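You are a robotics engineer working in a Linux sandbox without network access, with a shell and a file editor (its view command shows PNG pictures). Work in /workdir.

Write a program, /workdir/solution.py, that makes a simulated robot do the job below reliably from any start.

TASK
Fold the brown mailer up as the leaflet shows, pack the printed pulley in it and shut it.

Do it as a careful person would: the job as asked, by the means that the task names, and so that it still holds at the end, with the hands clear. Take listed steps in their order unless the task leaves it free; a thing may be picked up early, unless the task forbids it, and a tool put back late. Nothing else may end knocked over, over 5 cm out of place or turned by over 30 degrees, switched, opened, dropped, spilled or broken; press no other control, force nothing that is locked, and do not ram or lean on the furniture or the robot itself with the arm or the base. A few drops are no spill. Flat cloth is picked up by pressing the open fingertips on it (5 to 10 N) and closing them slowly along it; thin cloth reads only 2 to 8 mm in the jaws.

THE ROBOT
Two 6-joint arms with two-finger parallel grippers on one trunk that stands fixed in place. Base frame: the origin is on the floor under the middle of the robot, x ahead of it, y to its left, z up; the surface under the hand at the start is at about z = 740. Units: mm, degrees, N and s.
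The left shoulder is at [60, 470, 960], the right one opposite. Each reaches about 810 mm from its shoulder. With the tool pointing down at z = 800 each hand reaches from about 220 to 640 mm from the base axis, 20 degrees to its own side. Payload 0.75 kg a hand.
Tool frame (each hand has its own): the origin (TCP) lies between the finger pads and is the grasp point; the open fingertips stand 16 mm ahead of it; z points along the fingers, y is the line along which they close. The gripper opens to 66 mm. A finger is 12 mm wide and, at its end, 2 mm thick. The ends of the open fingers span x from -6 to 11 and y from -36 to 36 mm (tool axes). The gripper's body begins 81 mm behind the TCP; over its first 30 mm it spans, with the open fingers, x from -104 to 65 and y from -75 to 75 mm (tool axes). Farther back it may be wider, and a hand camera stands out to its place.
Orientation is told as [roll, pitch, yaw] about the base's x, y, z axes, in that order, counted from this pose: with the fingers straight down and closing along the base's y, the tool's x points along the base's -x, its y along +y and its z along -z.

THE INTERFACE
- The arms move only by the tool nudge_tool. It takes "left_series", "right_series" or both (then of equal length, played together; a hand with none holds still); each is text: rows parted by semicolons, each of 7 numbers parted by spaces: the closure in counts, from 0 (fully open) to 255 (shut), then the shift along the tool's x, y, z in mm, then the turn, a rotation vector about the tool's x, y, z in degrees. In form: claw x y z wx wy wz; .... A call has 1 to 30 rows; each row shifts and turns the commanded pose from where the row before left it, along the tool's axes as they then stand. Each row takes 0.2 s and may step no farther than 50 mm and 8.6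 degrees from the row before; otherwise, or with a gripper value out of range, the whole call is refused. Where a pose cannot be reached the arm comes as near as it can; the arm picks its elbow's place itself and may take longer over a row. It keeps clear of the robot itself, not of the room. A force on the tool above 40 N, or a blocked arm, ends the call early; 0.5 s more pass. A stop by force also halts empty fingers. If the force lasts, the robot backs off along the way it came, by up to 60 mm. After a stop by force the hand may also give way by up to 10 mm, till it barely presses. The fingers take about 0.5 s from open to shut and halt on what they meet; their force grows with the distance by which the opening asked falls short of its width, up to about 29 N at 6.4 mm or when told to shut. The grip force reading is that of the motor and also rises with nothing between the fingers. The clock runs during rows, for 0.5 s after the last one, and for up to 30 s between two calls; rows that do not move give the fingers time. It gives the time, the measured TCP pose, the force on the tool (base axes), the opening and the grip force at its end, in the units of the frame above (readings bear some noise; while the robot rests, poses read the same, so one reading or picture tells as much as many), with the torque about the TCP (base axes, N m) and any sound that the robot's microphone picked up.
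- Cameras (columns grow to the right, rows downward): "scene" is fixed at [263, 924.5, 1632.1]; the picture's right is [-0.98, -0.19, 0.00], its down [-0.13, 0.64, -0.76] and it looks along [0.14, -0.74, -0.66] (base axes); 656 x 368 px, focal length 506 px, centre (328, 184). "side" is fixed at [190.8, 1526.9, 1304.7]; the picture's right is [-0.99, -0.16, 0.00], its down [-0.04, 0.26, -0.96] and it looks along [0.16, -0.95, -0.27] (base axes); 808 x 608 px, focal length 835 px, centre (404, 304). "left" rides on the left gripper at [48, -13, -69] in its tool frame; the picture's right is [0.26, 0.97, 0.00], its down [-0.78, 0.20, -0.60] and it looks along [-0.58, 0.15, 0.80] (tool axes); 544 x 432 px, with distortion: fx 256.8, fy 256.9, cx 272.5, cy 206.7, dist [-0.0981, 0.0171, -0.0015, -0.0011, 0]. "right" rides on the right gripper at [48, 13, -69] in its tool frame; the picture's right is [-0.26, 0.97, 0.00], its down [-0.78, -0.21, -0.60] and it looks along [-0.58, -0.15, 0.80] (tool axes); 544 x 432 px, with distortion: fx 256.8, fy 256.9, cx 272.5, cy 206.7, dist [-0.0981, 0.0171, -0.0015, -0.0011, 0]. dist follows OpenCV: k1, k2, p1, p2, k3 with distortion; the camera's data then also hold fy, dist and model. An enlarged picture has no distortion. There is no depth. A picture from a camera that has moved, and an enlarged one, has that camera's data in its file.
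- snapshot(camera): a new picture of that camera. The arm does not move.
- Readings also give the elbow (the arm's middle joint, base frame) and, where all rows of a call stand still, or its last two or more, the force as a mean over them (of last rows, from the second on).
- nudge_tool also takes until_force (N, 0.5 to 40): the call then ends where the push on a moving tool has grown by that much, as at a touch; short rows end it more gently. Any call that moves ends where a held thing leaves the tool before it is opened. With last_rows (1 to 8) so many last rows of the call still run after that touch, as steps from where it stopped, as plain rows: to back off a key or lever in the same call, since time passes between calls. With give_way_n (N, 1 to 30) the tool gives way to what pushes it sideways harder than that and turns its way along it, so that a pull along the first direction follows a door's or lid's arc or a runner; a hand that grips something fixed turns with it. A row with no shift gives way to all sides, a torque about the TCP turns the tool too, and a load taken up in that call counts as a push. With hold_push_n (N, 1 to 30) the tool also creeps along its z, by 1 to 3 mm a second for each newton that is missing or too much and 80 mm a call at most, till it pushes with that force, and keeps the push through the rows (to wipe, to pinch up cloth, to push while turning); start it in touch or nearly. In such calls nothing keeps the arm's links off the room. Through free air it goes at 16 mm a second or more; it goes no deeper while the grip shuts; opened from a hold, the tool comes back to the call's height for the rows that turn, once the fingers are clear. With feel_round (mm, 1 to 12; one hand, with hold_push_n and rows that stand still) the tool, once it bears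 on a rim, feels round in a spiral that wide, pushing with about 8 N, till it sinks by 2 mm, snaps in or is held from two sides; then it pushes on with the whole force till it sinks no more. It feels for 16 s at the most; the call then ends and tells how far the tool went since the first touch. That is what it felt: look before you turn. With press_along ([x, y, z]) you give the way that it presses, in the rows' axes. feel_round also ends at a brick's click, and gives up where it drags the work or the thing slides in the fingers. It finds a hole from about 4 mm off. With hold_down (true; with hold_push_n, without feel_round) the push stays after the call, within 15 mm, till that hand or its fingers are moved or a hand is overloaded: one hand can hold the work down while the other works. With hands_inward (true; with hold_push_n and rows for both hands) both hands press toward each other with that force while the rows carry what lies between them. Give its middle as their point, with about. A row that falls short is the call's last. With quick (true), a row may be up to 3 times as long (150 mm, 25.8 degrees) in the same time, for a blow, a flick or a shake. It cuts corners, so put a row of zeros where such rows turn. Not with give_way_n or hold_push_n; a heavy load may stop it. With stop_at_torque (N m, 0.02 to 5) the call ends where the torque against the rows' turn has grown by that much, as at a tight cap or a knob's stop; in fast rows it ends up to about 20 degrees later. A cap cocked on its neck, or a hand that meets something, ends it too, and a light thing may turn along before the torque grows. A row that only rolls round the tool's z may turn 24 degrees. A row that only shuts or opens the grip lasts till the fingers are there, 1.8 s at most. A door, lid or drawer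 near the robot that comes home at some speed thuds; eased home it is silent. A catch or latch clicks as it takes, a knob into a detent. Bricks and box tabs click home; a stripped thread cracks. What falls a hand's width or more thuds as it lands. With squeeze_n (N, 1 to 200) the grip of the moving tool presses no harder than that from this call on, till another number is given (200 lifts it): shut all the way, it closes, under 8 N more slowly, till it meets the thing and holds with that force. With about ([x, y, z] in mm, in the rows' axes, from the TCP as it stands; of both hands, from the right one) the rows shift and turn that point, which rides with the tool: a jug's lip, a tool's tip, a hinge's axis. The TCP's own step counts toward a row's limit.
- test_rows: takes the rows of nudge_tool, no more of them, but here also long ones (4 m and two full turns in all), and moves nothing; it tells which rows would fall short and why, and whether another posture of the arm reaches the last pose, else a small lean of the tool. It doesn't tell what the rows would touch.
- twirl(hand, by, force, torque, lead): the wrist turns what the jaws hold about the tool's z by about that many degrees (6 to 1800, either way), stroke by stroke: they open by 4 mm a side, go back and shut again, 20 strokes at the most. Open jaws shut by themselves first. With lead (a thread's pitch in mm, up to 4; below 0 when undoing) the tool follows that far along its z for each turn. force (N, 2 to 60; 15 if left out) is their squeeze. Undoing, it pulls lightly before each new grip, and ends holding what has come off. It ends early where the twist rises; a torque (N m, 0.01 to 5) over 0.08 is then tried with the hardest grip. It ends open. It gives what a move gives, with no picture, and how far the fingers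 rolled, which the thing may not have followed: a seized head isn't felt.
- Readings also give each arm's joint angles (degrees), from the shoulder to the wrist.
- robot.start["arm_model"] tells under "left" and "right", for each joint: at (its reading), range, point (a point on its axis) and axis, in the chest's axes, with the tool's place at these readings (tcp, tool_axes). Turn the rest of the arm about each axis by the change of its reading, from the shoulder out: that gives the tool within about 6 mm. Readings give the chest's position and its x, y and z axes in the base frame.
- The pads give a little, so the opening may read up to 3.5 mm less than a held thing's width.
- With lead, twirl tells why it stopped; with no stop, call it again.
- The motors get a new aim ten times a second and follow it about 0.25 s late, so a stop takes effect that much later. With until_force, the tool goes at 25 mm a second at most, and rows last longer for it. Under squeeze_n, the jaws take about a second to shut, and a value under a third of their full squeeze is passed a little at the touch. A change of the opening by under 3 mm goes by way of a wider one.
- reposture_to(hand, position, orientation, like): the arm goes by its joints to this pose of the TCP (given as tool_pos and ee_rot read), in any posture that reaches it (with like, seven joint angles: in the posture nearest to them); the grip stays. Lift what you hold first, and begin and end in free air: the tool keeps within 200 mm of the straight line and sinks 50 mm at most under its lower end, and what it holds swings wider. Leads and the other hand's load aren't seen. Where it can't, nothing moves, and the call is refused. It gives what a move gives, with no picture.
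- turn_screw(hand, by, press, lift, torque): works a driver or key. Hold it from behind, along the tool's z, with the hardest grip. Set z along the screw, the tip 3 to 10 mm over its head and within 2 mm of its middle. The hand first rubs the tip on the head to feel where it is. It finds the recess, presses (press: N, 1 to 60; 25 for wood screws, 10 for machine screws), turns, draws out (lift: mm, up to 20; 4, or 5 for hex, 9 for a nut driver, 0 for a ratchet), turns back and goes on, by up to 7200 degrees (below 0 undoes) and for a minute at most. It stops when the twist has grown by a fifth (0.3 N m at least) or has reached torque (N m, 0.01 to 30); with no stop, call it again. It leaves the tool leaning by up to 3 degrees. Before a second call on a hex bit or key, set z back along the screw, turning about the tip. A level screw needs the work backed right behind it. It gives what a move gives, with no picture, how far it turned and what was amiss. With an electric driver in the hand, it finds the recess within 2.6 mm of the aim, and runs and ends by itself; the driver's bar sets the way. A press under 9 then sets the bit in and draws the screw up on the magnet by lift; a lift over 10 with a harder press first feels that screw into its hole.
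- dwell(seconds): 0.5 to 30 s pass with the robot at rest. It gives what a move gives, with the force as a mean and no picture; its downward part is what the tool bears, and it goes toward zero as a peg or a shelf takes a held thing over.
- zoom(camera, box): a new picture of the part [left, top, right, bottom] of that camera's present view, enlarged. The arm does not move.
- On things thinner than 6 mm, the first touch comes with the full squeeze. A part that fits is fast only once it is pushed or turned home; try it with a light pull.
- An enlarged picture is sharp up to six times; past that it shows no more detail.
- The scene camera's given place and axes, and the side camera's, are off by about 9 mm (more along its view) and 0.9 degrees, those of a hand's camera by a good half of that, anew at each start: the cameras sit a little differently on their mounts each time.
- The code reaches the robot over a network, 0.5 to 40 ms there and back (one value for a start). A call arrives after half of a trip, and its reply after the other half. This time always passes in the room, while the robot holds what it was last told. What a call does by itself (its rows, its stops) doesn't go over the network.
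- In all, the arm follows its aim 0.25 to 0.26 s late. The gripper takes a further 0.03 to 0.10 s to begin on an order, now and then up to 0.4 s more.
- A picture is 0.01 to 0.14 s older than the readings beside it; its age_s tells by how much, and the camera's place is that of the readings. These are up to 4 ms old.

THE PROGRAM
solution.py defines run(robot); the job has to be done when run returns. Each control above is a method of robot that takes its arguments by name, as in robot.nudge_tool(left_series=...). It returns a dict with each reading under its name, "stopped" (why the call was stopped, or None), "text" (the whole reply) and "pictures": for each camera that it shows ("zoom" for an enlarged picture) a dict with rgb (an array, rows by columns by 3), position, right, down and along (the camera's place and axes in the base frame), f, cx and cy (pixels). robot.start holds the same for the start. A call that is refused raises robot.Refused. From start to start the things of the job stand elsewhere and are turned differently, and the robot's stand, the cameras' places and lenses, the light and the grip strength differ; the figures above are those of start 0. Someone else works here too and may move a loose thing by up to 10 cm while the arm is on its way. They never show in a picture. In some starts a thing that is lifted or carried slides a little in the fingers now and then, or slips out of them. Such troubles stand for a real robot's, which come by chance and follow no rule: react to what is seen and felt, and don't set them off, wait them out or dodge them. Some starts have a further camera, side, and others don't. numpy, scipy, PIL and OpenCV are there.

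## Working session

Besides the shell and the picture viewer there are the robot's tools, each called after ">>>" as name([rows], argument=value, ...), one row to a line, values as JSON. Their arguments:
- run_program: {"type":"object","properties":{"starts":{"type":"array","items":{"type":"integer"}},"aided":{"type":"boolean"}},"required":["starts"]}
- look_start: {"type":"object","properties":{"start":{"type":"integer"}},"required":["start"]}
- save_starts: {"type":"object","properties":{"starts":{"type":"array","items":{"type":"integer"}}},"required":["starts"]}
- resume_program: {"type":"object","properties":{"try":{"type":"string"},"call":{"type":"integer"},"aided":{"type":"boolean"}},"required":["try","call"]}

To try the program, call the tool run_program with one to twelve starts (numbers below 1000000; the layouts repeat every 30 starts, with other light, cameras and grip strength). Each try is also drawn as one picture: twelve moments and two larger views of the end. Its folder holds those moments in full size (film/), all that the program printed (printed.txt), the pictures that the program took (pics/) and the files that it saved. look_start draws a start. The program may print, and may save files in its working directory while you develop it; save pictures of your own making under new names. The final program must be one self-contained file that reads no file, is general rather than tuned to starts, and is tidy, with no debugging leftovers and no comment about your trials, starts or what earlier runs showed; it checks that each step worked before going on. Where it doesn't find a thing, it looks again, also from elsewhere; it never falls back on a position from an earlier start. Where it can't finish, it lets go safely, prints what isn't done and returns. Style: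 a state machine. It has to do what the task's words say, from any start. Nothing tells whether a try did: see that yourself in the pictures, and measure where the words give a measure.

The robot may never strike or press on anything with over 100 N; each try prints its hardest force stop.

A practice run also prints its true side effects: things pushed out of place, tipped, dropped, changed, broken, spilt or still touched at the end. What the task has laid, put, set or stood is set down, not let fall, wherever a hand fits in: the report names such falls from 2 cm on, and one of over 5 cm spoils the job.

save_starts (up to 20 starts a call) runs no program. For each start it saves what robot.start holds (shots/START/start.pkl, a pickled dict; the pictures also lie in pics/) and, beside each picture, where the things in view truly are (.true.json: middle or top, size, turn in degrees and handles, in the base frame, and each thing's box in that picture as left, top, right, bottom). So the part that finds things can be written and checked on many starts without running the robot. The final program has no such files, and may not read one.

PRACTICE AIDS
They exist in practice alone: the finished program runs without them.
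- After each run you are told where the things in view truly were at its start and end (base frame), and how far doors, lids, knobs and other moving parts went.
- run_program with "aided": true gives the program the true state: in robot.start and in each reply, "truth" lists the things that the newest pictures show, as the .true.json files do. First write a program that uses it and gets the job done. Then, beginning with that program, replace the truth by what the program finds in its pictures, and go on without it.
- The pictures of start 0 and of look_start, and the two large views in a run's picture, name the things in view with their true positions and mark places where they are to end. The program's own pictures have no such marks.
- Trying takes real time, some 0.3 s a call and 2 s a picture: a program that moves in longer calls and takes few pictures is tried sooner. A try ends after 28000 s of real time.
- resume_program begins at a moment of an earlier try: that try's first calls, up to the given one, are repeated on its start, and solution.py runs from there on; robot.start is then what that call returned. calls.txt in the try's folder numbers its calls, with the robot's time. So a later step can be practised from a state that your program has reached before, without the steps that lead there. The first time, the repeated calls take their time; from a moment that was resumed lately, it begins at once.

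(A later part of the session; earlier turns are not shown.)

>>> run_program(starts=[5,13,17,9], aided=true)

```text
start 5: the program crashed; ended at 70 s after 46 calls; force stops 1, the hardest at 40 N; side effects: none; picture: runs/094_start5/film.png
truly, at the start (base frame, mm): brown mailer middle [295.0, 33.0, 741.0], turned -87.0 degrees; printed pulley middle [517.0, 298.0, 756.0], turned -118.0 degrees; brown mailer inside top [299.0, 33.0, 743.0], turned -87.0 degrees; brown mailer right outer wall middle [302.0, -82.0, 741.0], turned to -0.0 degrees (shut 90.0, open 0.0); brown mailer right front ear middle [223.0, -80.0, 741.0], turned to -0.0 degrees (shut 90.0, open 0.0); brown mailer right wall top middle [304.0, -111.0, 741.0], turned to 0.0 degrees (shut 90.0, open 0.0); brown mailer front wall middle [215.0, 28.0, 741.0], turned to 0.0 degrees (shut 90.0, open 0.0); brown mailer right back ear middle [381.0, -70.0, 741.0], turned to 0.0 degrees (shut 90.0, open 0.0); brown mailer right inner wall middle [306.0, -141.0, 741.0], turned to 0.0 degrees (shut 90.0, open 0.0); brown mailer back wall middle [376.0, 38.0, 741.0], turned to -0.0 degrees (shut 90.0, open 0.0); order tray middle [517.0, 298.0, 745.0], turned -118.0 degrees; brown mailer right lid wing middle [461.0, -53.0, 741.0], turned to 0.0 degrees (shut 90.0, open 0.0); brown mailer left outer wall middle [288.0, 148.0, 741.0], turned to -0.0 degrees (shut 90.0, open 0.0); brown mailer left front ear middle [210.0, 137.0, 741.0], turned to -0.0 degrees (shut 90.0, open 0.0); brown mailer lid middle [454.0, 43.0, 741.0], turned to -0.0 degrees (shut 90.0, open 0.0); brown mailer left back ear middle [368.0, 146.0, 741.0], turned to 0.0 degrees (shut 90.0, open 0.0)
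truly, at the end (base frame, mm): brown mailer middle [302.0, 22.0, 742.0], turned -87.0 degrees; printed pulley middle [517.0, 298.0, 756.0], turned -118.0 degrees; brown mailer inside top [306.0, 22.0, 743.0], turned -87.0 degrees; brown mailer left outer wall middle [296.0, 137.0, 742.0], turned to 0.0 degrees (shut 90.0, open 0.0); brown mailer left back ear middle [375.0, 135.0, 742.0], turned to 0.1 degrees (shut 90.0, open 0.0); brown mailer left wall top middle [294.0, 167.0, 742.0], turned to -0.0 degrees (shut 90.0, open 0.0); brown mailer right inner wall middle [312.0, -152.0, 742.0], turned to -0.0 degrees (shut 90.0, open 0.0); brown mailer left inner wall middle [292.0, 196.0, 742.0], turned to -0.0 degrees (shut 90.0, open 0.0); brown mailer right wall top middle [310.0, -122.0, 742.0], turned to -0.0 degrees (shut 90.0, open 0.0); brown mailer right outer wall middle [308.0, -93.0, 742.0], turned to 0.0 degrees (shut 90.0, open 0.0); brown mailer left front ear middle [217.0, 126.0, 742.0], turned to 0.0 degrees (shut 90.0, open 0.0); brown mailer back wall middle [382.0, 27.0, 742.0], turned to 0.0 degrees (shut 90.0, open 0.0); brown mailer right front ear middle [229.0, -90.0, 742.0], turned to 0.0 degrees (shut 90.0, open 0.0); brown mailer left lid wing middle [457.0, 127.0, 742.0], turned to 0.0 degrees (shut 90.0, open 0.0); brown mailer right back ear middle [387.0, -82.0, 742.0], turned to 0.0 degrees (shut 90.0, open 0.0); brown mailer front wall middle [222.0, 18.0, 742.0], turned to -0.0 degrees (shut 90.0, open 0.0)
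truly, parts that move: brown mailer right outer wall turns from 90 (shut) to 0 (open) degrees: -0 at the start, -0 to -0 on the way, 0 at the end; brown mailer right front ear turns from 90 (shut) to 0 (open) degrees: -0 at the start, -0 to -0 on the way, 0 at the end; brown mailer right wall top turns from 90 (shut) to 0 (open) degrees: 0 at the start, 0 to 0 on the way, -0 at the end; brown mailer front wall turns from 90 (shut) to 0 (open) degrees: 0 at the start, 0 to 0 on the way, -0 at the end; brown mailer right back ear turns from 90 (shut) to 0 (open) degrees: 0 at the start, 0 to 0 on the way, 0 at the end; brown mailer right inner wall turns from 90 (shut) to 0 (open) degrees: 0 at the start, 0 to 0 on the way, -0 at the end; brown mailer back wall turns from 90 (shut) to 0 (open) degrees: -0 at the start, -0 to -0 on the way, 0 at the end; brown mailer right lid wing turns from 90 (shut) to 0 (open) degrees: 0 at the start, 0 to 0 on the way, 0 at the end
Traceback (most recent call last):
  File "solution.py", line 1929, in run
    finally: pic(250); dump('log',spy.log); dump('views',(KEPT,LOOKS)); cp("end")
                                                                        ~~^^^^^^^
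  File "solution.py", line 1880, in cp
    pickle.dump(dict(n=spy.n,cams=spy.cams,arms={h:a.__dict__ for h,a in body.arms.items()},place=J.box.place,angles=J.box.angles,off=OFF,
    ~~~~~~~~~~~^^^^^^^^^^^^^^^^^^^^^^^^^^^^^^^^^^^^^^^^^^^^^^^^^^^^^^^^^^^^^^^^^^^^^^^^^^^^^^^^^^^^^^^^^^^^^^^^^^^^^^^^^^^^^^^^^^^^^^^^^^^
AttributeError: Can't get local object 'exp.<locals>.go2'

start 13: the program crashed; ended at 57 s after 42 calls; force stops 0; side effects: none; picture: runs/094_start13/film.png
truly, at the start (base frame, mm): brown mailer middle [365.0, -38.0, 741.0], turned -92.0 degrees; printed pulley middle [452.0, 310.0, 756.0], turned 83.0 degrees; brown mailer inside top [369.0, -38.0, 743.0], turned -92.0 degrees; brown mailer front wall middle [285.0, -35.0, 741.0], turned to 0.0 degrees (shut 90.0, open 0.0); brown mailer right outer wall middle [361.0, -153.0, 741.0], turned to -0.0 degrees (shut 90.0, open 0.0); brown mailer right front ear middle [282.0, -143.0, 741.0], turned to -0.0 degrees (shut 90.0, open 0.0); brown mailer back wall middle [446.0, -41.0, 741.0], turned to -0.0 degrees (shut 90.0, open 0.0); brown mailer right wall top middle [360.0, -183.0, 741.0], turned to 0.0 degrees (shut 90.0, open 0.0); brown mailer right back ear middle [440.0, -149.0, 741.0], turned to 0.0 degrees (shut 90.0, open 0.0); brown mailer left outer wall middle [370.0, 77.0, 741.0], turned to -0.0 degrees (shut 90.0, open 0.0); brown mailer left front ear middle [291.0, 74.0, 741.0], turned to -0.0 degrees (shut 90.0, open 0.0); brown mailer right inner wall middle [358.0, -212.0, 741.0], turned to 0.0 degrees (shut 90.0, open 0.0); brown mailer left back ear middle [449.0, 67.0, 741.0], turned to 0.0 degrees (shut 90.0, open 0.0); brown mailer left wall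 top middle [371.0, 107.0, 741.0], turned to 0.0 degrees (shut 90.0, open 0.0); brown mailer lid middle [525.0, -44.0, 741.0], turned to -0.0 degrees (shut 90.0, open 0.0); brown mailer right lid wing middle [522.0, -140.0, 741.0], turned to 0.0 degrees (shut 90.0, open 0.0)
truly, at the end (base frame, mm): brown mailer middle [367.0, -28.0, 742.0], turned -95.0 degrees; printed pulley middle [452.0, 310.0, 756.0], turned 83.0 degrees; brown mailer inside top [371.0, -28.0, 743.0], turned -95.0 degrees; brown mailer right front ear middle [278.0, -129.0, 742.0], turned to 0.0 degrees (shut 90.0, open 0.0); brown mailer right wall top middle [354.0, -172.0, 742.0], turned to -0.0 degrees (shut 90.0, open 0.0); brown mailer right inner wall middle [351.0, -202.0, 742.0], turned to -0.0 degrees (shut 90.0, open 0.0); brown mailer left inner wall middle [383.0, 145.0, 742.0], turned to -0.0 degrees (shut 90.0, open 0.0); brown mailer left wall top middle [380.0, 116.0, 742.0], turned to -0.0 degrees (shut 90.0, open 0.0); brown mailer right outer wall middle [357.0, -143.0, 742.0], turned to 0.0 degrees (shut 90.0, open 0.0); brown mailer left front ear middle [298.0, 87.0, 742.0], turned to 0.0 degrees (shut 90.0, open 0.0); brown mailer left outer wall middle [378.0, 86.0, 742.0], turned to 0.0 degrees (shut 90.0, open 0.0); brown mailer right back ear middle [436.0, -143.0, 742.0], turned to 0.0 degrees (shut 90.0, open 0.0); brown mailer left back ear middle [456.0, 73.0, 742.0], turned to 0.0 degrees (shut 90.0, open 0.0); brown mailer front wall middle [287.0, -21.0, 742.0], turned to 0.0 degrees (shut 90.0, open 0.0); order tray middle [452.0, 310.0, 745.0], turned 83.0 degrees; brown mailer back wall middle [447.0, -35.0, 742.0], turned to -0.0 degrees (shut 90.0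, open 0.0)
truly, parts that move: brown mailer front wall turns from 90 (shut) to 0 (open) degrees: 0 at the start, 0 to 0 on the way, 0 at the end; brown mailer right outer wall turns from 90 (shut) to 0 (open) degrees: -0 at the start, -0 to -0 on the way, 0 at the end; brown mailer right front ear turns from 90 (shut) to 0 (open) degrees: -0 at the start, -0 to -0 on the way, 0 at the end; brown mailer back wall turns from 90 (shut) to 0 (open) degrees: -0 at the start, -0 to -0 on the way, -0 at the end; brown mailer right wall top turns from 90 (shut) to 0 (open) degrees: 0 at the start, 0 to 0 on the way, -0 at the end; brown mailer right back ear turns from 90 (shut) to 0 (open) degrees: 0 at the start, 0 to 0 on the way, 0 at the end; brown mailer left outer wall turns from 90 (shut) to 0 (open) degrees: -0 at the start, -0 to -0 on the way, 0 at the end; brown mailer left front ear turns from 90 (shut) to 0 (open) degrees: -0 at the start, -0 to -0 on the way, 0 at the end
Traceback (most recent call last):
  File "solution.py", line 1929, in run
    finally: pic(250); dump('log',spy.log); dump('views',(KEPT,LOOKS)); cp("end")
                                                                        ~~^^^^^^^
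  File "solution.py", line 1880, in cp
    pickle.dump(dict(n=spy.n,cams=spy.cams,arms={h:a.__dict__ for h,a in body.arms.items()},place=J.box.place,angles=J.box.angles,off=OFF,
    ~~~~~~~~~~~^^^^^^^^^^^^^^^^^^^^^^^^^^^^^^^^^^^^^^^^^^^^^^^^^^^^^^^^^^^^^^^^^^^^^^^^^^^^^^^^^^^^^^^^^^^^^^^^^^^^^^^^^^^^^^^^^^^^^^^^^^^
AttributeError: Can't get local object 'exp.<locals>.go2'

start 17: the program crashed; ended at 56 s after 42 calls; force stops 0; side effects: none; picture: runs/094_start17/film.png
truly, at the start (base frame, mm): brown mailer middle [356.0, -59.0, 741.0], turned -103.0 degrees; printed pulley middle [495.0, 294.0, 756.0], turned 131.0 degrees; brown mailer inside top [360.0, -60.0, 743.0], turned -103.0 degrees; order tray middle [495.0, 294.0, 745.0], turned 131.0 degrees; brown mailer left inner wall middle [396.0, 110.0, 741.0], turned to 0.0 degrees (shut 90.0, open 0.0); brown mailer left wall top middle [389.0, 82.0, 741.0], turned to 0.0 degrees (shut 90.0, open 0.0); brown mailer left outer wall middle [382.0, 53.0, 741.0], turned to -0.0 degrees (shut 90.0, open 0.0); brown mailer right front ear middle [254.0, -147.0, 741.0], turned to -0.0 degrees (shut 90.0, open 0.0); brown mailer front wall middle [278.0, -41.0, 741.0], turned to 0.0 degrees (shut 90.0, open 0.0); brown mailer left back ear middle [458.0, 28.0, 741.0], turned to 0.0 degrees (shut 90.0, open 0.0); brown mailer right outer wall middle [330.0, -171.0, 741.0], turned to -0.0 degrees (shut 90.0, open 0.0); brown mailer left front ear middle [304.0, 64.0, 741.0], turned to -0.0 degrees (shut 90.0, open 0.0); brown mailer right wall top middle [323.0, -201.0, 741.0], turned to 0.0 degrees (shut 90.0, open 0.0); brown mailer right inner wall middle [316.0, -229.0, 741.0],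 turned to 0.0 degrees (shut 90.0, open 0.0); brown mailer right back ear middle [408.0, -183.0, 741.0], turned to 0.0 degrees (shut 90.0, open 0.0); brown mailer back wall middle [434.0, -78.0, 741.0], turned to -0.0 degrees (shut 90.0, open 0.0)
truly, at the end (base frame, mm): brown mailer middle [370.0, -30.0, 741.0], turned -95.0 degrees; printed pulley middle [495.0, 294.0, 756.0], turned 131.0 degrees; brown mailer inside top [374.0, -31.0, 743.0], turned -95.0 degrees; brown mailer right inner wall middle [354.0, -204.0, 742.0], turned to -0.0 degrees (shut 90.0, open 0.0); brown mailer left inner wall middle [386.0, 143.0, 742.0], turned to -0.0 degrees (shut 90.0, open 0.0); brown mailer left front ear middle [301.0, 85.0, 742.0], turned to 0.0 degrees (shut 90.0, open 0.0); brown mailer left wall top middle [383.0, 114.0, 742.0], turned to -0.0 degrees (shut 90.0, open 0.0); brown mailer right wall top middle [357.0, -175.0, 742.0], turned to -0.0 degrees (shut 90.0, open 0.0); brown mailer right front ear middle [282.0, -131.0, 742.0], turned to 0.0 degrees (shut 90.0, open 0.0); brown mailer left outer wall middle [381.0, 84.0, 742.0], turned to 0.1 degrees (shut 90.0, open 0.0); brown mailer right outer wall middle [360.0, -145.0, 742.0], turned to 0.0 degrees (shut 90.0, open 0.0); brown mailer left back ear middle [459.0, 70.0, 742.0], turned to 0.0 degrees (shut 90.0, open 0.0); brown mailer right back ear middle [439.0, -146.0, 742.0], turned to 0.0 degrees (shut 90.0, open 0.0); brown mailer front wall middle [290.0, -23.0, 742.0], turned to 0.1 degrees (shut 90.0, open 0.0); brown mailer back wall middle [451.0, -38.0, 741.0], turned to 0.0 degrees (shut 90.0, open 0.0); order tray middle [495.0, 294.0, 745.0], turned 131.0 degrees
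truly, parts that move: brown mailer left inner wall turns from 90 (shut) to 0 (open) degrees: 0 at the start, 0 to 0 on the way, -0 at the end; brown mailer left wall top turns from 90 (shut) to 0 (open) degrees: 0 at the start, 0 to 0 on the way, -0 at the end; brown mailer left outer wall turns from 90 (shut) to 0 (open) degrees: -0 at the start, -0 to 0.1 on the way, 0.1 at the end; brown mailer right front ear turns from 90 (shut) to 0 (open) degrees: -0 at the start, -0 to -0 on the way, 0 at the end; brown mailer front wall turns from 90 (shut) to 0 (open) degrees: 0 at the start, 0 to 0.1 on the way, 0.1 at the end; brown mailer left back ear turns from 90 (shut) to 0 (open) degrees: 0 at the start, 0 to 0 on the way, 0 at the end; brown mailer right outer wall turns from 90 (shut) to 0 (open) degrees: -0 at the start, -0 to -0 on the way, 0 at the end; brown mailer left front ear turns from 90 (shut) to 0 (open) degrees: -0 at the start, -0 to -0 on the way, 0 at the end
Traceback (most recent call last):
  File "solution.py", line 1929, in run
    finally: pic(250); dump('log',spy.log); dump('views',(KEPT,LOOKS)); cp("end")
                                                                        ~~^^^^^^^
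  File "solution.py", line 1880, in cp
    pickle.dump(dict(n=spy.n,cams=spy.cams,arms={h:a.__dict__ for h,a in body.arms.items()},place=J.box.place,angles=J.box.angles,off=OFF,
    ~~~~~~~~~~~^^^^^^^^^^^^^^^^^^^^^^^^^^^^^^^^^^^^^^^^^^^^^^^^^^^^^^^^^^^^^^^^^^^^^^^^^^^^^^^^^^^^^^^^^^^^^^^^^^^^^^^^^^^^^^^^^^^^^^^^^^^
AttributeError: Can't get local object 'exp.<locals>.go2'

start 9: the program crashed; ended at 58 s after 42 calls; force stops 0; side effects: none; picture: runs/094_start9/film.png
truly, at the start (base frame, mm): brown mailer middle [330.0, -1.0, 741.0], turned -90.0 degrees; printed pulley middle [509.0, 341.0, 756.0], turned -36.0 degrees; brown mailer inside top [334.0, -1.0, 743.0], turned -90.0 degrees; order tray middle [509.0, 341.0, 745.0], turned -36.0 degrees; brown mailer left inner wall middle [331.0, 174.0, 741.0], turned to 0.0 degrees (shut 90.0, open 0.0); brown mailer left wall top middle [331.0, 144.0, 741.0], turned to 0.0 degrees (shut 90.0, open 0.0); brown mailer left back ear middle [410.0, 107.0, 741.0], turned to 0.0 degrees (shut 90.0, open 0.0); brown mailer right front ear middle [251.0, -109.0, 741.0], turned to -0.0 degrees (shut 90.0, open 0.0); brown mailer front wall middle [250.0, 0.0, 741.0], turned to 0.0 degrees (shut 90.0, open 0.0); brown mailer right outer wall middle [330.0, -116.0, 741.0], turned to -0.0 degrees (shut 90.0, open 0.0); brown mailer left outer wall middle [331.0, 114.0, 741.0], turned to -0.0 degrees (shut 90.0, open 0.0); brown mailer right wall top middle [330.0, -146.0, 741.0], turned to 0.0 degrees (shut 90.0, open 0.0); brown mailer left lid wing middle [491.0, 95.0, 741.0], turned to 0.0 degrees (shut 90.0, open 0.0); brown mailer right inner wall middle [329.0, -175.0, 741.0], turned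 to 0.0 degrees (shut 90.0, open 0.0); brown mailer right back ear middle [409.0, -109.0, 741.0], turned to 0.0 degrees (shut 90.0, open 0.0); brown mailer back wall middle [411.0, -1.0, 741.0], turned to -0.0 degrees (shut 90.0, open 0.0)
truly, at the end (base frame, mm): brown mailer middle [361.0, -22.0, 741.0], turned -93.0 degrees; printed pulley middle [509.0, 341.0, 756.0], turned -36.0 degrees; brown mailer inside top [365.0, -22.0, 743.0], turned -93.0 degrees; brown mailer left inner wall middle [371.0, 152.0, 742.0], turned to -0.0 degrees (shut 90.0, open 0.0); brown mailer left wall top middle [369.0, 123.0, 742.0], turned to -0.0 degrees (shut 90.0, open 0.0); brown mailer left front ear middle [288.0, 91.0, 742.0], turned to 0.0 degrees (shut 90.0, open 0.0); brown mailer left outer wall middle [368.0, 93.0, 742.0], turned to 0.0 degrees (shut 90.0, open 0.0); brown mailer right front ear middle [276.0, -126.0, 742.0], turned to 0.0 degrees (shut 90.0, open 0.0); brown mailer right inner wall middle [352.0, -196.0, 742.0], turned to -0.0 degrees (shut 90.0, open 0.0); brown mailer right wall top middle [354.0, -167.0, 742.0], turned to -0.0 degrees (shut 90.0, open 0.0); brown mailer right outer wall middle [355.0, -137.0, 742.0], turned to 0.1 degrees (shut 90.0, open 0.0); brown mailer left back ear middle [446.0, 82.0, 742.0], turned to 0.0 degrees (shut 90.0, open 0.0); brown mailer right back ear middle [435.0, -135.0, 742.0], turned to 0.0 degrees (shut 90.0, open 0.0); brown mailer front wall middle [281.0, -18.0, 742.0], turned to 0.1 degrees (shut 90.0, open 0.0); brown mailer back wall middle [442.0, -26.0, 741.0], turned to -0.0 degrees (shut 90.0, open 0.0); brown mailer left lid wing middle [527.0, 65.0, 742.0], turned to 0.0 degrees (shut 90.0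, open 0.0)
truly, parts that move: brown mailer left inner wall turns from 90 (shut) to 0 (open) degrees: 0 at the start, 0 to 0 on the way, -0 at the end; brown mailer left wall top turns from 90 (shut) to 0 (open) degrees: 0 at the start, 0 to 0 on the way, -0 at the end; brown mailer left back ear turns from 90 (shut) to 0 (open) degrees: 0 at the start, 0 to 0 on the way, 0 at the end; brown mailer right front ear turns from 90 (shut) to 0 (open) degrees: -0 at the start, -0 to -0 on the way, 0 at the end; brown mailer front wall turns from 90 (shut) to 0 (open) degrees: 0 at the start, 0 to 0.1 on the way, 0.1 at the end; brown mailer right outer wall turns from 90 (shut) to 0 (open) degrees: -0 at the start, -0 to 0.1 on the way, 0.1 at the end; brown mailer left outer wall turns from 90 (shut) to 0 (open) degrees: -0 at the start, -0 to 0.1 on the way, 0 at the end; brown mailer right wall top turns from 90 (shut) to 0 (open) degrees: 0 at the start, 0 to 0 on the way, -0 at the end
Traceback (most recent call last):
  File "solution.py", line 1929, in run
    finally: pic(250); dump('log',spy.log); dump('views',(KEPT,LOOKS)); cp("end")
                                                                        ~~^^^^^^^
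  File "solution.py", line 1880, in cp
    pickle.dump(dict(n=spy.n,cams=spy.cams,arms={h:a.__dict__ for h,a in body.arms.items()},place=J.box.place,angles=J.box.angles,off=OFF,
    ~~~~~~~~~~~^^^^^^^^^^^^^^^^^^^^^^^^^^^^^^^^^^^^^^^^^^^^^^^^^^^^^^^^^^^^^^^^^^^^^^^^^^^^^^^^^^^^^^^^^^^^^^^^^^^^^^^^^^^^^^^^^^^^^^^^^^^
AttributeError: Can't get local object 'exp.<locals>.go2'
```

```bash
cd /workdir; cp dev/old/v64/final.py solution.py; for d in runs/094*; do echo == $d; grep -h '^STEP\|^INJ\|^Trouble\|^Not\|^The\|^FAIL' $d/out.txt | cut -c1-75 | sed 's/^STEP //' | tr '\n' ';'; echo; done
```

```text
== runs/094_start13
move the mailer within reach;FAIL ^^^^^^^^^^^^^^^^^^^^^^^^^^^^^^^^^^^^^^^^^^^^^;
== runs/094_start17
move the mailer within reach;FAIL ^^^^^^^^^^^^^^^^^^^^^^^^^^^^^^^^^^^^^^^^^^^^^;
== runs/094_start5
move the mailer within reach;INJECT (-60, 70, 0);Trouble: stopped in row 5 (left hand): the force on the tool passed its lim;FAIL ^^^^^^^^^^^^^^^^^^^^^^^^^^^^^^^^^^^^^^^^^^^^^;
== runs/094_start9
move the mailer within reach;FAIL ^^^^^^^^^^^^^^^^^^^^^^^^^^^^^^^^^^^^^^^^^^^^^;
```

```bash
cd /workdir; cmp solution.py dev/old/v64/final.py && echo same; cat dev/dbg.py; echo ------; cat dev/e16.py; cat dev/x.sh
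```

```text
same

import pickle, base64, time
np.set_printoptions(suppress=True,linewidth=200,formatter={'float_kind':lambda x:'%.0f'%x if abs(x)>3 else '%.1f'%x})
AB={'front wall':'F','back wall':'B','lid':'lid','tuck flap':'flap','left front ear':'lfe','right front ear':'rfe','left back ear':'lbe','right back ear':'rbe','left outer wall':'lo','left wall top':'lt','left inner wall':'li','right outer wall':'ro','right wall top':'rt','right inner wall':'ri','left lid wing':'lw','right lid wing':'rw'}
_out=open('out.txt','w')
_print=print; QUIET=False
def print(*a): _print(*a,file=_out); _out.flush()
SHOWN={}
def angles_of(T):
    A={k:T['brown mailer '+k]['now'] for k in AB if 'brown mailer '+k in T}; m=T.get('brown mailer')
    for wall,e in (('front',-1),('back',1)):
        for sd in ('left','right'):
            t=T.get('brown mailer %s %s ear'%(sd,wall))
            if t and m and wall+' wall' not in A:
                d=turn([0,0,-m['yaw']-90])@np.array(t['axis'])*e*SIDE[sd]; A[wall+' wall']=np.degrees(np.arctan2(d[2],e*d[0]))
    return A
class Spy:
    def __init__(s,robot,n=0): s._r=robot; s.start=robot.start; s.Refused=robot.Refused; s.n=n; s.log=[]; s.last=robot.start
    def __getattr__(s,name):
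        def f(**k):
            r=getattr(s._r,name)(**k); s.n+=1; s.last=r; s.log.append((s.n,name,k,dict(r)))
            for key in r:
                if 'sound' in key or 'hear' in key or 'short' in key or 'reach' in key: print('  #',s.n,key,r[key])
            for l in r['text'].split('\n'):
                if any(w in l for w in ('click','thud')): print('  #',s.n,l[:200])
            return r
        return f
    def truth(s):
        T={t['name']:t for t in s.last.get('truth',[])}; m=T.get('brown mailer')
        o='' if not m else 'box %d,%d,%d t%d '%(*m['centre'][:2],m['yaw']+90,m['tilt'])
        if o==SHOWN.get('o'): o=''
        else: SHOWN['o']=o
        A=angles_of(T)
        return o+' '.join('%s=%.0f'%(AB[k],a) for k,a in A.items() if abs(a-SHOWN.get(k,0))>1.5 and not SHOWN.update({k:a}))
        return o+' '.join('%s=%g'%(a,T['brown mailer '+k]['now']) for k,a in AB.items() if 'brown mailer '+k in T and abs(T['brown mailer '+k]['now'])>0.4)
    def zoom_at(s,cam,p,size):
        c=s.cams[cam]; d=np.array(p)-c['position']; z=d@c['along']
        x=c['cx']+c['f']*(d@c['right'])/z; y=c['cy']+c['f']*(d@c['down'])/z; H,W=c['shape'][:2]
        h=min(H/2,c['f']*size/z/2); w=h*W/H; x=np.clip(x,w,W-w); y=np.clip(y,h,H-h)
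        return s.zoom(camera=cam,box=[int(x-w),int(y-h),int(x+w),int(y+h)])
def note(*a): print(*a)
def cp(name=None):
    if J.box is None: return
    pickle.dump(dict(n=spy.n,cams=spy.cams,arms={h:a.__dict__ for h,a in body.arms.items()},place=J.box.place,angles=J.box.angles,off=OFF,
        job={k:v for k,v in J.__dict__.items() if k not in('body','arms','box','robot','groups','views','step','choose')}),open('cp_%s.pkl'%(name or spy.n),'wb'))
OFF=np.zeros(3); KEPT=[]; LOOKS=[]
def state_key(r): return tuple(np.ravel([[p['position'],100*np.array(p['along'])] for p in r['pictures'].values()])[:6].tolist())
def setup(robot):
    global body,spy,S,L,R,J,OFF
    S=pickle.loads(base64.b64decode(STATE)) if 'STATE' in globals() else None
    if 'STATES' in globals(): S=pickle.loads(base64.b64decode(STATES[min(STATES,key=lambda c:np.abs(np.array(c)-state_key(robot.start)).sum())]))
    spy=Spy(robot,S['n'] if S else 0)
    if S is None:
        spy.cams={k:{**{a:b for a,b in c.items() if a!='rgb'},'shape':c['rgb'].shape} for k,c in robot.start['pictures'].items()}
        J=Job(spy); body=J.body
    else:
        body=Body.__new__(Body); body.clicks=0; body.robot=spy; body.reply=robot.start; body.arms={}; spy.cams=S['cams']; OFF=S['off']
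        for h,d in S['arms'].items(): a=Arm.__new__(Arm); a.__dict__.update(d); body.arms[h]=a
        J=Job.__new__(Job); Hands.__init__(J,body); J.__dict__.update(S['job'],robot=spy,groups=[],views=[],box=Mailer(S['place'],S['angles']))
    L,R=body.arms['left'],body.arms['right']
def loc(p): return J.box.axes.T@(p-J.box.at(0,0,0))
def rep(t='',h=None):
    print('  ',t,'#%d'%spy.n,*['%s %s lag %s'%(k[0].upper(),loc(a.pose[0]),J.box.axes.T@(a.aim[0]-a.pose[0])) for k,a in body.arms.items() if h in(None,k)],spy.truth())
def fine(t,h):
    T={t['name']:t for t in spy.last.get('truth',[])}; a=body.arms[h]
    print('  ',t,'#%d'%spy.n,loc(a.pose[0]),'o',a.opening,'Fz %.0f'%spy.last[h+'_wrist_force'][2],[T.get('brown mailer %s %s'%(h,k),{}).get('now') for k in('outer wall','wall top','inner wall')],T.get('brown mailer',{}).get('centre'))
def dump(name,x): pickle.dump(x,open(name+'.pkl','wb'))
def keep(job,cam,v): KEPT.append(dict(n=spy.n,cam=cam,q=v.q,pos=v.pos,rot=v.rot))
def true_box(k=3):
    T={t['name']:t for e in spy.log[-k:] for t in e[3].get('truth',[])}; m=T.get('brown mailer')
    if not m: return None
    A={k.replace(' wall top',' top').replace(' wall','').replace('lid wing','wing').replace('tuck ',''):a for k,a in angles_of(T).items()}
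    return vec(*m['centre'][:2],m['yaw']+90),A,m['tilt']
SHORT={k.replace(' wall top',' top').replace(' wall','').replace('lid wing','wing').replace('tuck ',''):v for k,v in AB.items()}
def show(place,A): return '(%.1f %.1f %.1f) '%tuple(place)+' '.join('%s=%.0f'%(v,A[k]) for k,v in SHORT.items() if abs(A.get(k,0))>1.5)
LASTA={}
def looked(job,box,share):
    global OFF
    t=true_box(); o=''
    if t:
        if 'learnt' in job.done and box.angles['front']<8: OFF=(box.place-t[0])*vec(1,1,0)
        o='| err %s '%(box.place-t[0]-OFF)+' '.join('%s=%.0f!%.0f'%(SHORT[k],box.angles[k],a) for k,a in t[1].items() if abs(a-box.angles[k])>(4 if k in('front','back','lid','flap') else 20))
    LOOKS.append(dict(n=spy.n,prior=(job.box.place,job.box.angles),true=t or (box.place,box.angles,0),off=OFF,doubts=job.doubts))
    print('LOOK #%d %.2f (%.0f %.0f %.0f)'%(spy.n,share,*box.place),' '.join('%s=%.0f'%(v,box.angles[k]) for k,v in SHORT.items() if k in job.doubts or abs(box.angles[k]-LASTA.get(k,0))>9),o); LASTA.update(box.angles)
def pic(size=330,z=50):
    if J.box:
        for c in J.fixed: spy.zoom_at(c,J.box.at(0,0,z),size)
def run(robot):
    setup(robot)
    try: exp()
    except Exception:
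        import traceback; print('FAIL',traceback.format_exc()[-430:])
    finally: pic(250); dump('log',spy.log); dump('views',(KEPT,LOOKS)); cp("end")
------
PLANS={295:({'move the mailer within reach':(-60,70,0),'lift a back ear':(40,-50,8)},(70,-60),(190,19)),
       365:({'lift a front ear':(0,-80,0),'roll the left side':(50,40,0)},None,(95,66)),
       356:({'fold the front wall':(0,80,0),'pack the pulley':(-40,-60,0),'shut the lid':(30,60,0)},None,None),
       330:({'look the mailer over':(60,60,10),'fold the right wing':(-30,70,0)},(-50,-80),(20,66))}
def exp():
    x=[t for t in spy.start['truth'] if t['name']=='brown mailer'][0]['centre'][0]
    shifts,pshift,drop=PLANS[min(PLANS,key=lambda k:abs(k-x))]; todo={'p':pshift,'d':drop}
    old=J.choose
    def choose():
        left=J.steps_left(); r=old()
        if left and left[0][0] in shifts:
            d=shifts.pop(left[0][0]); note('INJECT',d); J.box=Mailer(J.box.place+d,J.box.angles)
        if left and left[0][0]=='pack the pulley' and todo['p']:
            J.pulley=J.pulley+vec(*todo['p'],0); todo['p']=None; note('INJECT pulley')
        return r
    J.choose=choose
    go=J.go
    def go2(hand,way,*a,**k):
        if todo['d'] and isinstance(way,list) and len(way)==5 and J.arms[hand].opening>15 and J.arms[hand].claw==255:
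            v,z=todo['d']; todo['d']=None; s=SIDE[hand]; grasp=way[0].tip-J.box.at(-28,s*150,19); n=0 if v>150 else 2
            go(hand,way[:n]+[Pose(J.box.at(-28,s*v,z)+grasp)]); go(hand,Pose(opening=66),rest=6); note('INJECT drop')
            go(hand,Pose(J.arms[hand].aim[0]+vec(0,0,45))); go(hand,Pose(opening=0),rest=3); pic(); raise Trouble('injected drop')
        go(hand,way,*a,**k)
    J.go=go2
    J.run(J.begin)
cd /workdir/dev; python3 mk.py p1_arm.py p4_box.py p2_cal.py p3_see.py p5_job.py p6_run.py dbg.py "$@"
```

```bash
cd /workdir; cat dev/p6_run.py
```

```text
# ---------------------------------------------------------------- the state machine

# Hand poses for learning the arms' errors: ahead, aside and above the blank (mm); lean, pitch, yaw.
CALIBRATION_POSES = ((0, 110, 180, 15, 0, 0), (60, 100, 110, 35, 15, 50), (-20, 110, 80, 10, -10, 90),
                     (0, 70, 60, 45, 0, 70), (60, 100, 50, 25, 15, 0), (-10, 120, 60, 15, 10, -50),
                     (40, 100, 70, 20, 0, 170))
TRIES_PER_STEP, TROUBLES_IN_ALL = 6, 25
CRAMPED = 12                                    # so much less awkward a place is worth moving the tray for


class Job(Hands):
    """Each state is a method that returns the next one; run goes from state to state."""

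    def __init__(self, robot):
        super().__init__(Body(robot))
        self.robot = robot
        self.fixed = [camera for camera in ("scene", "side") if camera in robot.start["pictures"]]
        self.room = self.places = self.pulley = self.step = None
        self.tray, self.tray_goals = np.zeros(3), {}
        self.views, self.groups, self.doubts = [], [], []
        self.tries, self.done = Counter(), set()

    def run(self, state):
        troubles = 0
        while state:
            try:
                state = state()
            except (Trouble, ValueError, self.robot.Refused) as trouble:
                print("Trouble:", trouble)
                troubles += 1
                state = None if state == self.give_up else self.recover if troubles < TROUBLES_IN_ALL else self.give_up

    # ---- seeing

    def snap(self, camera):
        """A new view; that of a hand camera has the place where the camera really is."""
        view = View(self.robot.snapshot(camera=camera)["pictures"][camera])
        if camera in HANDS:
            arm = self.arms[camera]
            if arm.mount_share < 0.85 and self.box is None:
                nominal = arm.read_rot.T @ (view.pos - arm.read_tcp), arm.read_rot.T @ view.rot
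                mount, share = fit_mount(nominal, view, arm.opening); note('mount', share)
                if share >= arm.mount_share:
                    arm.mount, arm.mount_share = mount, share
            view.hand, view.q = camera, arm.q.copy()
            view.pos, view.rot = arm.camera_pose(arm.q)
        keep(self, camera, view)
        return view

    def calibration_poses(self):
        middle = vec(np.clip(self.box.place[0], 330, 380), np.clip(self.box.place[1], -70, 40), TABLE_Z)
        return [{h: Pose(middle + vec(u, s * v, z),
                         turn([-s * lean, 0, 0]) @ turn([0, -pitch, 0]) @ turn([0, 0, -s * yaw]) @ TOOL_DOWN, 66)
                 for h, s in SIDE.items()} for u, v, z, lean, pitch, yaw in CALIBRATION_POSES]

    def look_poses(self, u=0, v=0):
        box = Mailer(min(self.places, key=lambda place: abs(place[1] - self.box.place[1])))
        return {h: Pose(box.at(u - 55, v + s * 165, HIGH), box.tool(-2, s * 15, (-0.4, s * 0.9)), 66)
                for h, s in SIDE.items()}

    def calibrate(self, poses):
        """Learns the errors of the arms' readings from how the hand cameras see the flat blank."""
        place, sightings = self.box.place.copy(), []
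        groups, known = self.groups + [(place, sightings)], {h: self.arms[h].errors for h in HANDS}
        for goals in poses:
            self.travel(goals, 0)
            for view in map(self.snap, HANDS):
                self.views.append(view)
                match = match_outline(view, place) if self.groups or len(sightings) > 3 else None
                match = match or match_outline(view, find_blank(view, place[2] + np.arange(-12, 13, 3))[0])
                if match:
                    sightings.append((view, match))
            misfit = fit_arm_errors(self.arms, groups) if sightings else np.inf; note('cal', place.round(1).tolist(), round(misfit, 2))
            if misfit > 1.3:
                break
        if misfit > 1.3 or len(sightings) < 1.4 * len(poses):
            for hand in HANDS:
                self.arms[hand].learn(known[hand])
            raise Trouble("the views of the mailer do not agree")
        self.box = Mailer(place)

    def search_pulley(self):
        """Looks for the pulley with the fixed cameras, then with the hands from several places."""
        for x, y in ((0, 0), (430, 270), (330, 300), (440, 130), (280, 150)):
            if x:
                self.travel(self.overview_poses(x, 0, y))
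            for camera in HANDS if x else self.fixed:
                seen = find_pulley(self.snap(camera))
                if seen is not None:
                    return seen
        raise Trouble("the pulley is not to be seen")

    def look_at_tray(self):
        """Sees from close by where the tray lies, and the pulley in it."""
        pulley, self.pulley = self.pulley, None
        if pulley is None:
            pulley = self.search_pulley()
        hand = closer_hand(pulley, -10)
        self.travel({hand: self.before_pulley(hand, pulley, 170)})
        view = self.snap(hand)
        pulley = find_pulley(view)
        tray = None if pulley is None else find_tray(view, vec(*pulley[:2], self.tray[2]))
        if tray is None:
            raise Trouble("the tray is not to be seen")
        self.pulley, self.tray = pulley, tray

    @staticmethod
    def overview_poses(x, y, apart):
        return {h: Pose(vec(x, y + s * apart, TABLE_Z + 260), turn([-s * 12, 0, 0]) @ TOOL_DOWN, 66)
                for h, s in SIDE.items()}

    # ---- steps that need the cameras or leave no mark on the mailer

    def learn_work_place(self):
        self.calibrate([self.calibration_poses()[3], self.look_poses()])
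        self.done.add("learnt")

    def straighten_walls(self, hand):
        self.right_walls(hand)
        self.done.add("straight")

    def move_tray(self, whither):
        """Slides the tray "aside" or "back"; the goal is dropped once the tray is seen there."""
        goal = self.tray_goals[whither]
        self.look_at_tray()
        grip, lack = rim_grip(self.arms, self.room, Mailer(self.places[1]), (self.tray, goal)); note('grip', grip[:2], lack, goal)
        if lack > 25:
            raise Trouble("the tray is out of reach")
        self.travel({h: pose for h, pose in self.look_poses().items() if h != grip[0]})
        self.slide_tray(grip, self.tray, goal)
        self.pulley, self.tray = vec(*goal[:2], self.pulley[2]), goal
        self.look_at_tray()
        if np.linalg.norm(self.tray - goal) < 8 + 4 * self.tries["slide the tray " + whither]:
            del self.tray_goals[whither]

    def fetch_pulley(self):
        """Closes in on the pulley, looking again on the way, and packs it."""
        pulley, self.pulley = self.pulley, None
        if pulley is None:
            pulley = self.search_pulley()
        hand = closer_hand(pulley, -10)
        for distance in (120, 50, 50, 50):
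            self.travel({hand: self.before_pulley(hand, pulley, distance)}, 0)
            seen = find_pulley(self.snap(hand)); note('pulley', seen)
            if seen is None:
                break
            moved, pulley = np.linalg.norm(seen - pulley), seen
            if distance == 50 and moved < 6:
                return self.pack(hand, pulley)
        raise Trouble("the pulley is not where it was")

    def is_lifted(self, hand, wall):
        """Whether this ear was felt to come up, or is seen to leave room for a finger under it."""
        ear = hand + " " + wall + " ear"
        end = self.box.at(76 * PANELS[wall][2][0], 136 * SIDE[hand], 0, ear)
        return ear == self.lifted or end[2] > TABLE_Z + 13

    def is_rolled(self, hand):
        """Whether this side wall is seen to stand rolled in; if its tabs did not click, after a second try."""
        outer, top, inner = (self.box.angles[hand + part] for part in (" outer", " top", " inner"))
        if hand in self.latched:
            return outer > 80 and top + inner > 140
        return outer > 85 and top + inner > 165 and self.tries["roll the %s side" % hand] > 1

    def locked_creases(self):
        """The creases that the rolled side walls keep at right angles."""
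        return [h + part for h in filter(self.is_rolled, HANDS)
                for part in (" front ear", " back ear", " outer", " top", " inner")]

    def steps_left(self):
        """The steps that are not done yet, in order: name, the creases they fold, method, arguments."""
        a, done = self.box.angles, self.done
        closer = closer_hand(self.places[0])
        rolled = {h: self.is_rolled(h) for h in HANDS}
        winged = {h: a[h + " wing"] > 84 or self.tries["shut the lid"] > 0 and a["lid"] > 15 for h in HANDS}
        work = self.places[1] if winged[closer] else self.places[0]
        lead, off = leading_hand(work), self.box.way_to(work)
        leeway = 9 + 2 * self.tries["move the mailer within reach"] if a["front"] < 8 else 36
        pressed = "lid" in self.latched or self.tries["shut the lid"] > 1
        shut = a["lid"] + a["back"] > 173 and a["flap"] > 75 and pressed
        steps = [
            ("aside" not in self.tray_goals, "slide the tray aside", [], self.move_tray, "aside"),
            (off < leeway or shut, "move the mailer within reach", [], self.move_mailer, work),
            ("learnt" in done, "look the mailer over", [], self.learn_work_place),
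            (a["front"] > 13 or self.is_lifted(lead, "front"), "lift a front ear", [lead + " front ear"],
             self.lift_ear, lead, "front"),
            (a["front"] > 13, "raise the front wall", ["front", lead + " front ear"], self.raise_front, lead),
            (a["front"] > 70, "fold the front wall", ["front"], self.fold_front, lead),
            (a["back"] >= 25 or self.is_lifted(lead, "back"), "lift a back ear", [lead + " back ear"],
             self.lift_ear, lead, "back"),
            (a["back"] > 70, "fold the back wall", ["back", "lid", "floor", lead + " back ear"],
             self.fold_back, closer, lead)]
        for h in HANDS[::-1]:
            ears = [h + " back ear", h + " front ear"]
            steps += [(min(map(a.get, ears)) > EAR_IN or rolled[h], "fold the %s ears" % h, ears, self.fold_ears, h)]
        steps += [("straight" in done or any(rolled.values()), "straighten the walls", [], self.straighten_walls, lead)]
        steps += [(rolled[h], "roll the %s side" % h, [h + " outer", h + " top", h + " inner"],
                   self.fold_side, h) for h in HANDS]
        steps += [(winged[h], "fold the %s wing" % h, [h + " wing"], self.fold_wing, h)
                  for h in (closer, OTHER[closer])]
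        steps += [("back" not in self.tray_goals, "slide the tray back", [], self.move_tray, "back"),
                  ("packed" in done, "pack the pulley", [], self.fetch_pulley),
                  (a["flap"] > 40, "fold the flap", ["flap"], self.fold_flap, lead),
                  (shut, "shut the lid", ["lid", "flap"], self.tuck_in, lead)]
        return [step for finished, *step in steps if not finished]

    # ---- states

    def begin(self):
        """Brings both hands high over the table."""
        for hand in HANDS:
            self.body.reposture(hand, vec(330, SIDE[hand] * 230, 980), TOOL_DOWN)
        return self.look if self.places else self.survey

    def survey(self):
        """Finds the flat blank."""
        for x, y in ((330, -20), (400, -120), (400, 80)):
            self.travel(self.overview_poses(x, y, 130))
            self.views = [self.snap(camera) for camera in self.fixed + list(HANDS)]
            place, score = max((find_blank(view, range(-180, 180, 6)) for view in self.views), key=lambda f: f[1])
            if score > 0.55:
                self.box = Mailer(place)
                return self.plan
        raise Trouble("the flat mailer is not to be seen")

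    def plan(self):
        """Learns the arms' errors and picks the place on the table to work at."""
        self.calibrate(self.calibration_poses())
        close = [view for view in self.views if view.hand]
        for view in close:
            view.pos, view.rot = self.arms[view.hand].camera_pose(view.q)
        self.pulley = next((p for p in map(find_pulley, close + self.views) if p is not None), None)
        if self.pulley is None:
            self.pulley = self.search_pulley()
        free = bare_table(close, self.box.place); dump('room', room_in(free))
        first, awkward = first_work_place(room_in(free), self.box.place, self.pulley)
        if awkward > CRAMPED:
            first = self.plan_tray_moves(free, first, awkward)
        self.places = [first, last_work_place(room_in(free), first)]; note('work', self.places, self.pulley)
        return self.choose

    def plan_tray_moves(self, free, first, awkward):
        """Where that leaves much more room, plans to slide the tray aside and back. Gives the place to work at."""
        self.look_at_tray()
        start, room = self.box.place, room_in(free | (off_tray(TABLE_GRID, self.tray) < 20))
        best = first_work_place(room, start, vec(np.inf, 0))[0]
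        box = Mailer(last_work_place(room, best))
        for aside in places_aside(room, self.tray, start, best):
            if rim_grip(self.arms, room, box, (self.tray, aside))[1] < 0:
                place, then = first_work_place(np.minimum(room, off_tray(TABLE_GRID, aside) - 4), start, aside); note('aside', aside, awkward, then)
                if then < awkward - CRAMPED:
                    first, self.room, self.tray_goals = place, room, {"aside": aside, "back": self.tray}
                break
        return first

    def choose(self):
        """Picks the first step that is not done, or ends the job."""
        left = self.steps_left()
        if not left:
            print("The mailer is folded and shut, with the pulley in it.")
            return None
        name, self.doubts, *self.step = left[0]
        self.tries[name] += 1; note('STEP', name)
        return self.act if self.tries[name] <= TRIES_PER_STEP else self.give_up

    def act(self):
        method, *arguments = self.step
        method(*arguments)
        return self.look

    def look(self):
        """Sees where the mailer lies now, how it is folded and whether the pulley is in it."""
        views = []
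        for u, v in ((0, 0), (-25, 50), (-25, -50)):
            self.travel(self.look_poses(u, v))
            views = views[-2:] + [self.snap(hand) for hand in HANDS]
            box, share = find_mailer(views, self.box, self.doubts, self.locked_creases()); looked(self, box, share)
            as_expected = all(abs(box.angles[name] - self.box.angles[name]) < 20 for name in self.doubts)
            if share > 0.8 and (as_expected or len(views) > 2):
                break
        else:
            raise Trouble("the mailer is not to be seen")
        self.box = box
        self.box = box.folded({"floor": 0, **dict.fromkeys(self.locked_creases(), 90)})
        if box.angles["lid"] < 25:
            places = [box.local(p) for p in map(find_pulley, views) if p is not None]
            packed = any(abs(u) < 40 and abs(v) < 70 for u, v, _ in places)
            self.done = self.done | {"packed"} if packed else self.done - {"packed"}
        cp()
        return self.choose

    def recover(self):
        self.let_go()
        return self.begin

    def give_up(self):
        print("Not done:", ", ".join(step[0] for step in self.steps_left()) if self.places else "all of the job")
        self.let_go()


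def run(robot):
    job = Job(robot)
    job.run(job.begin)
```

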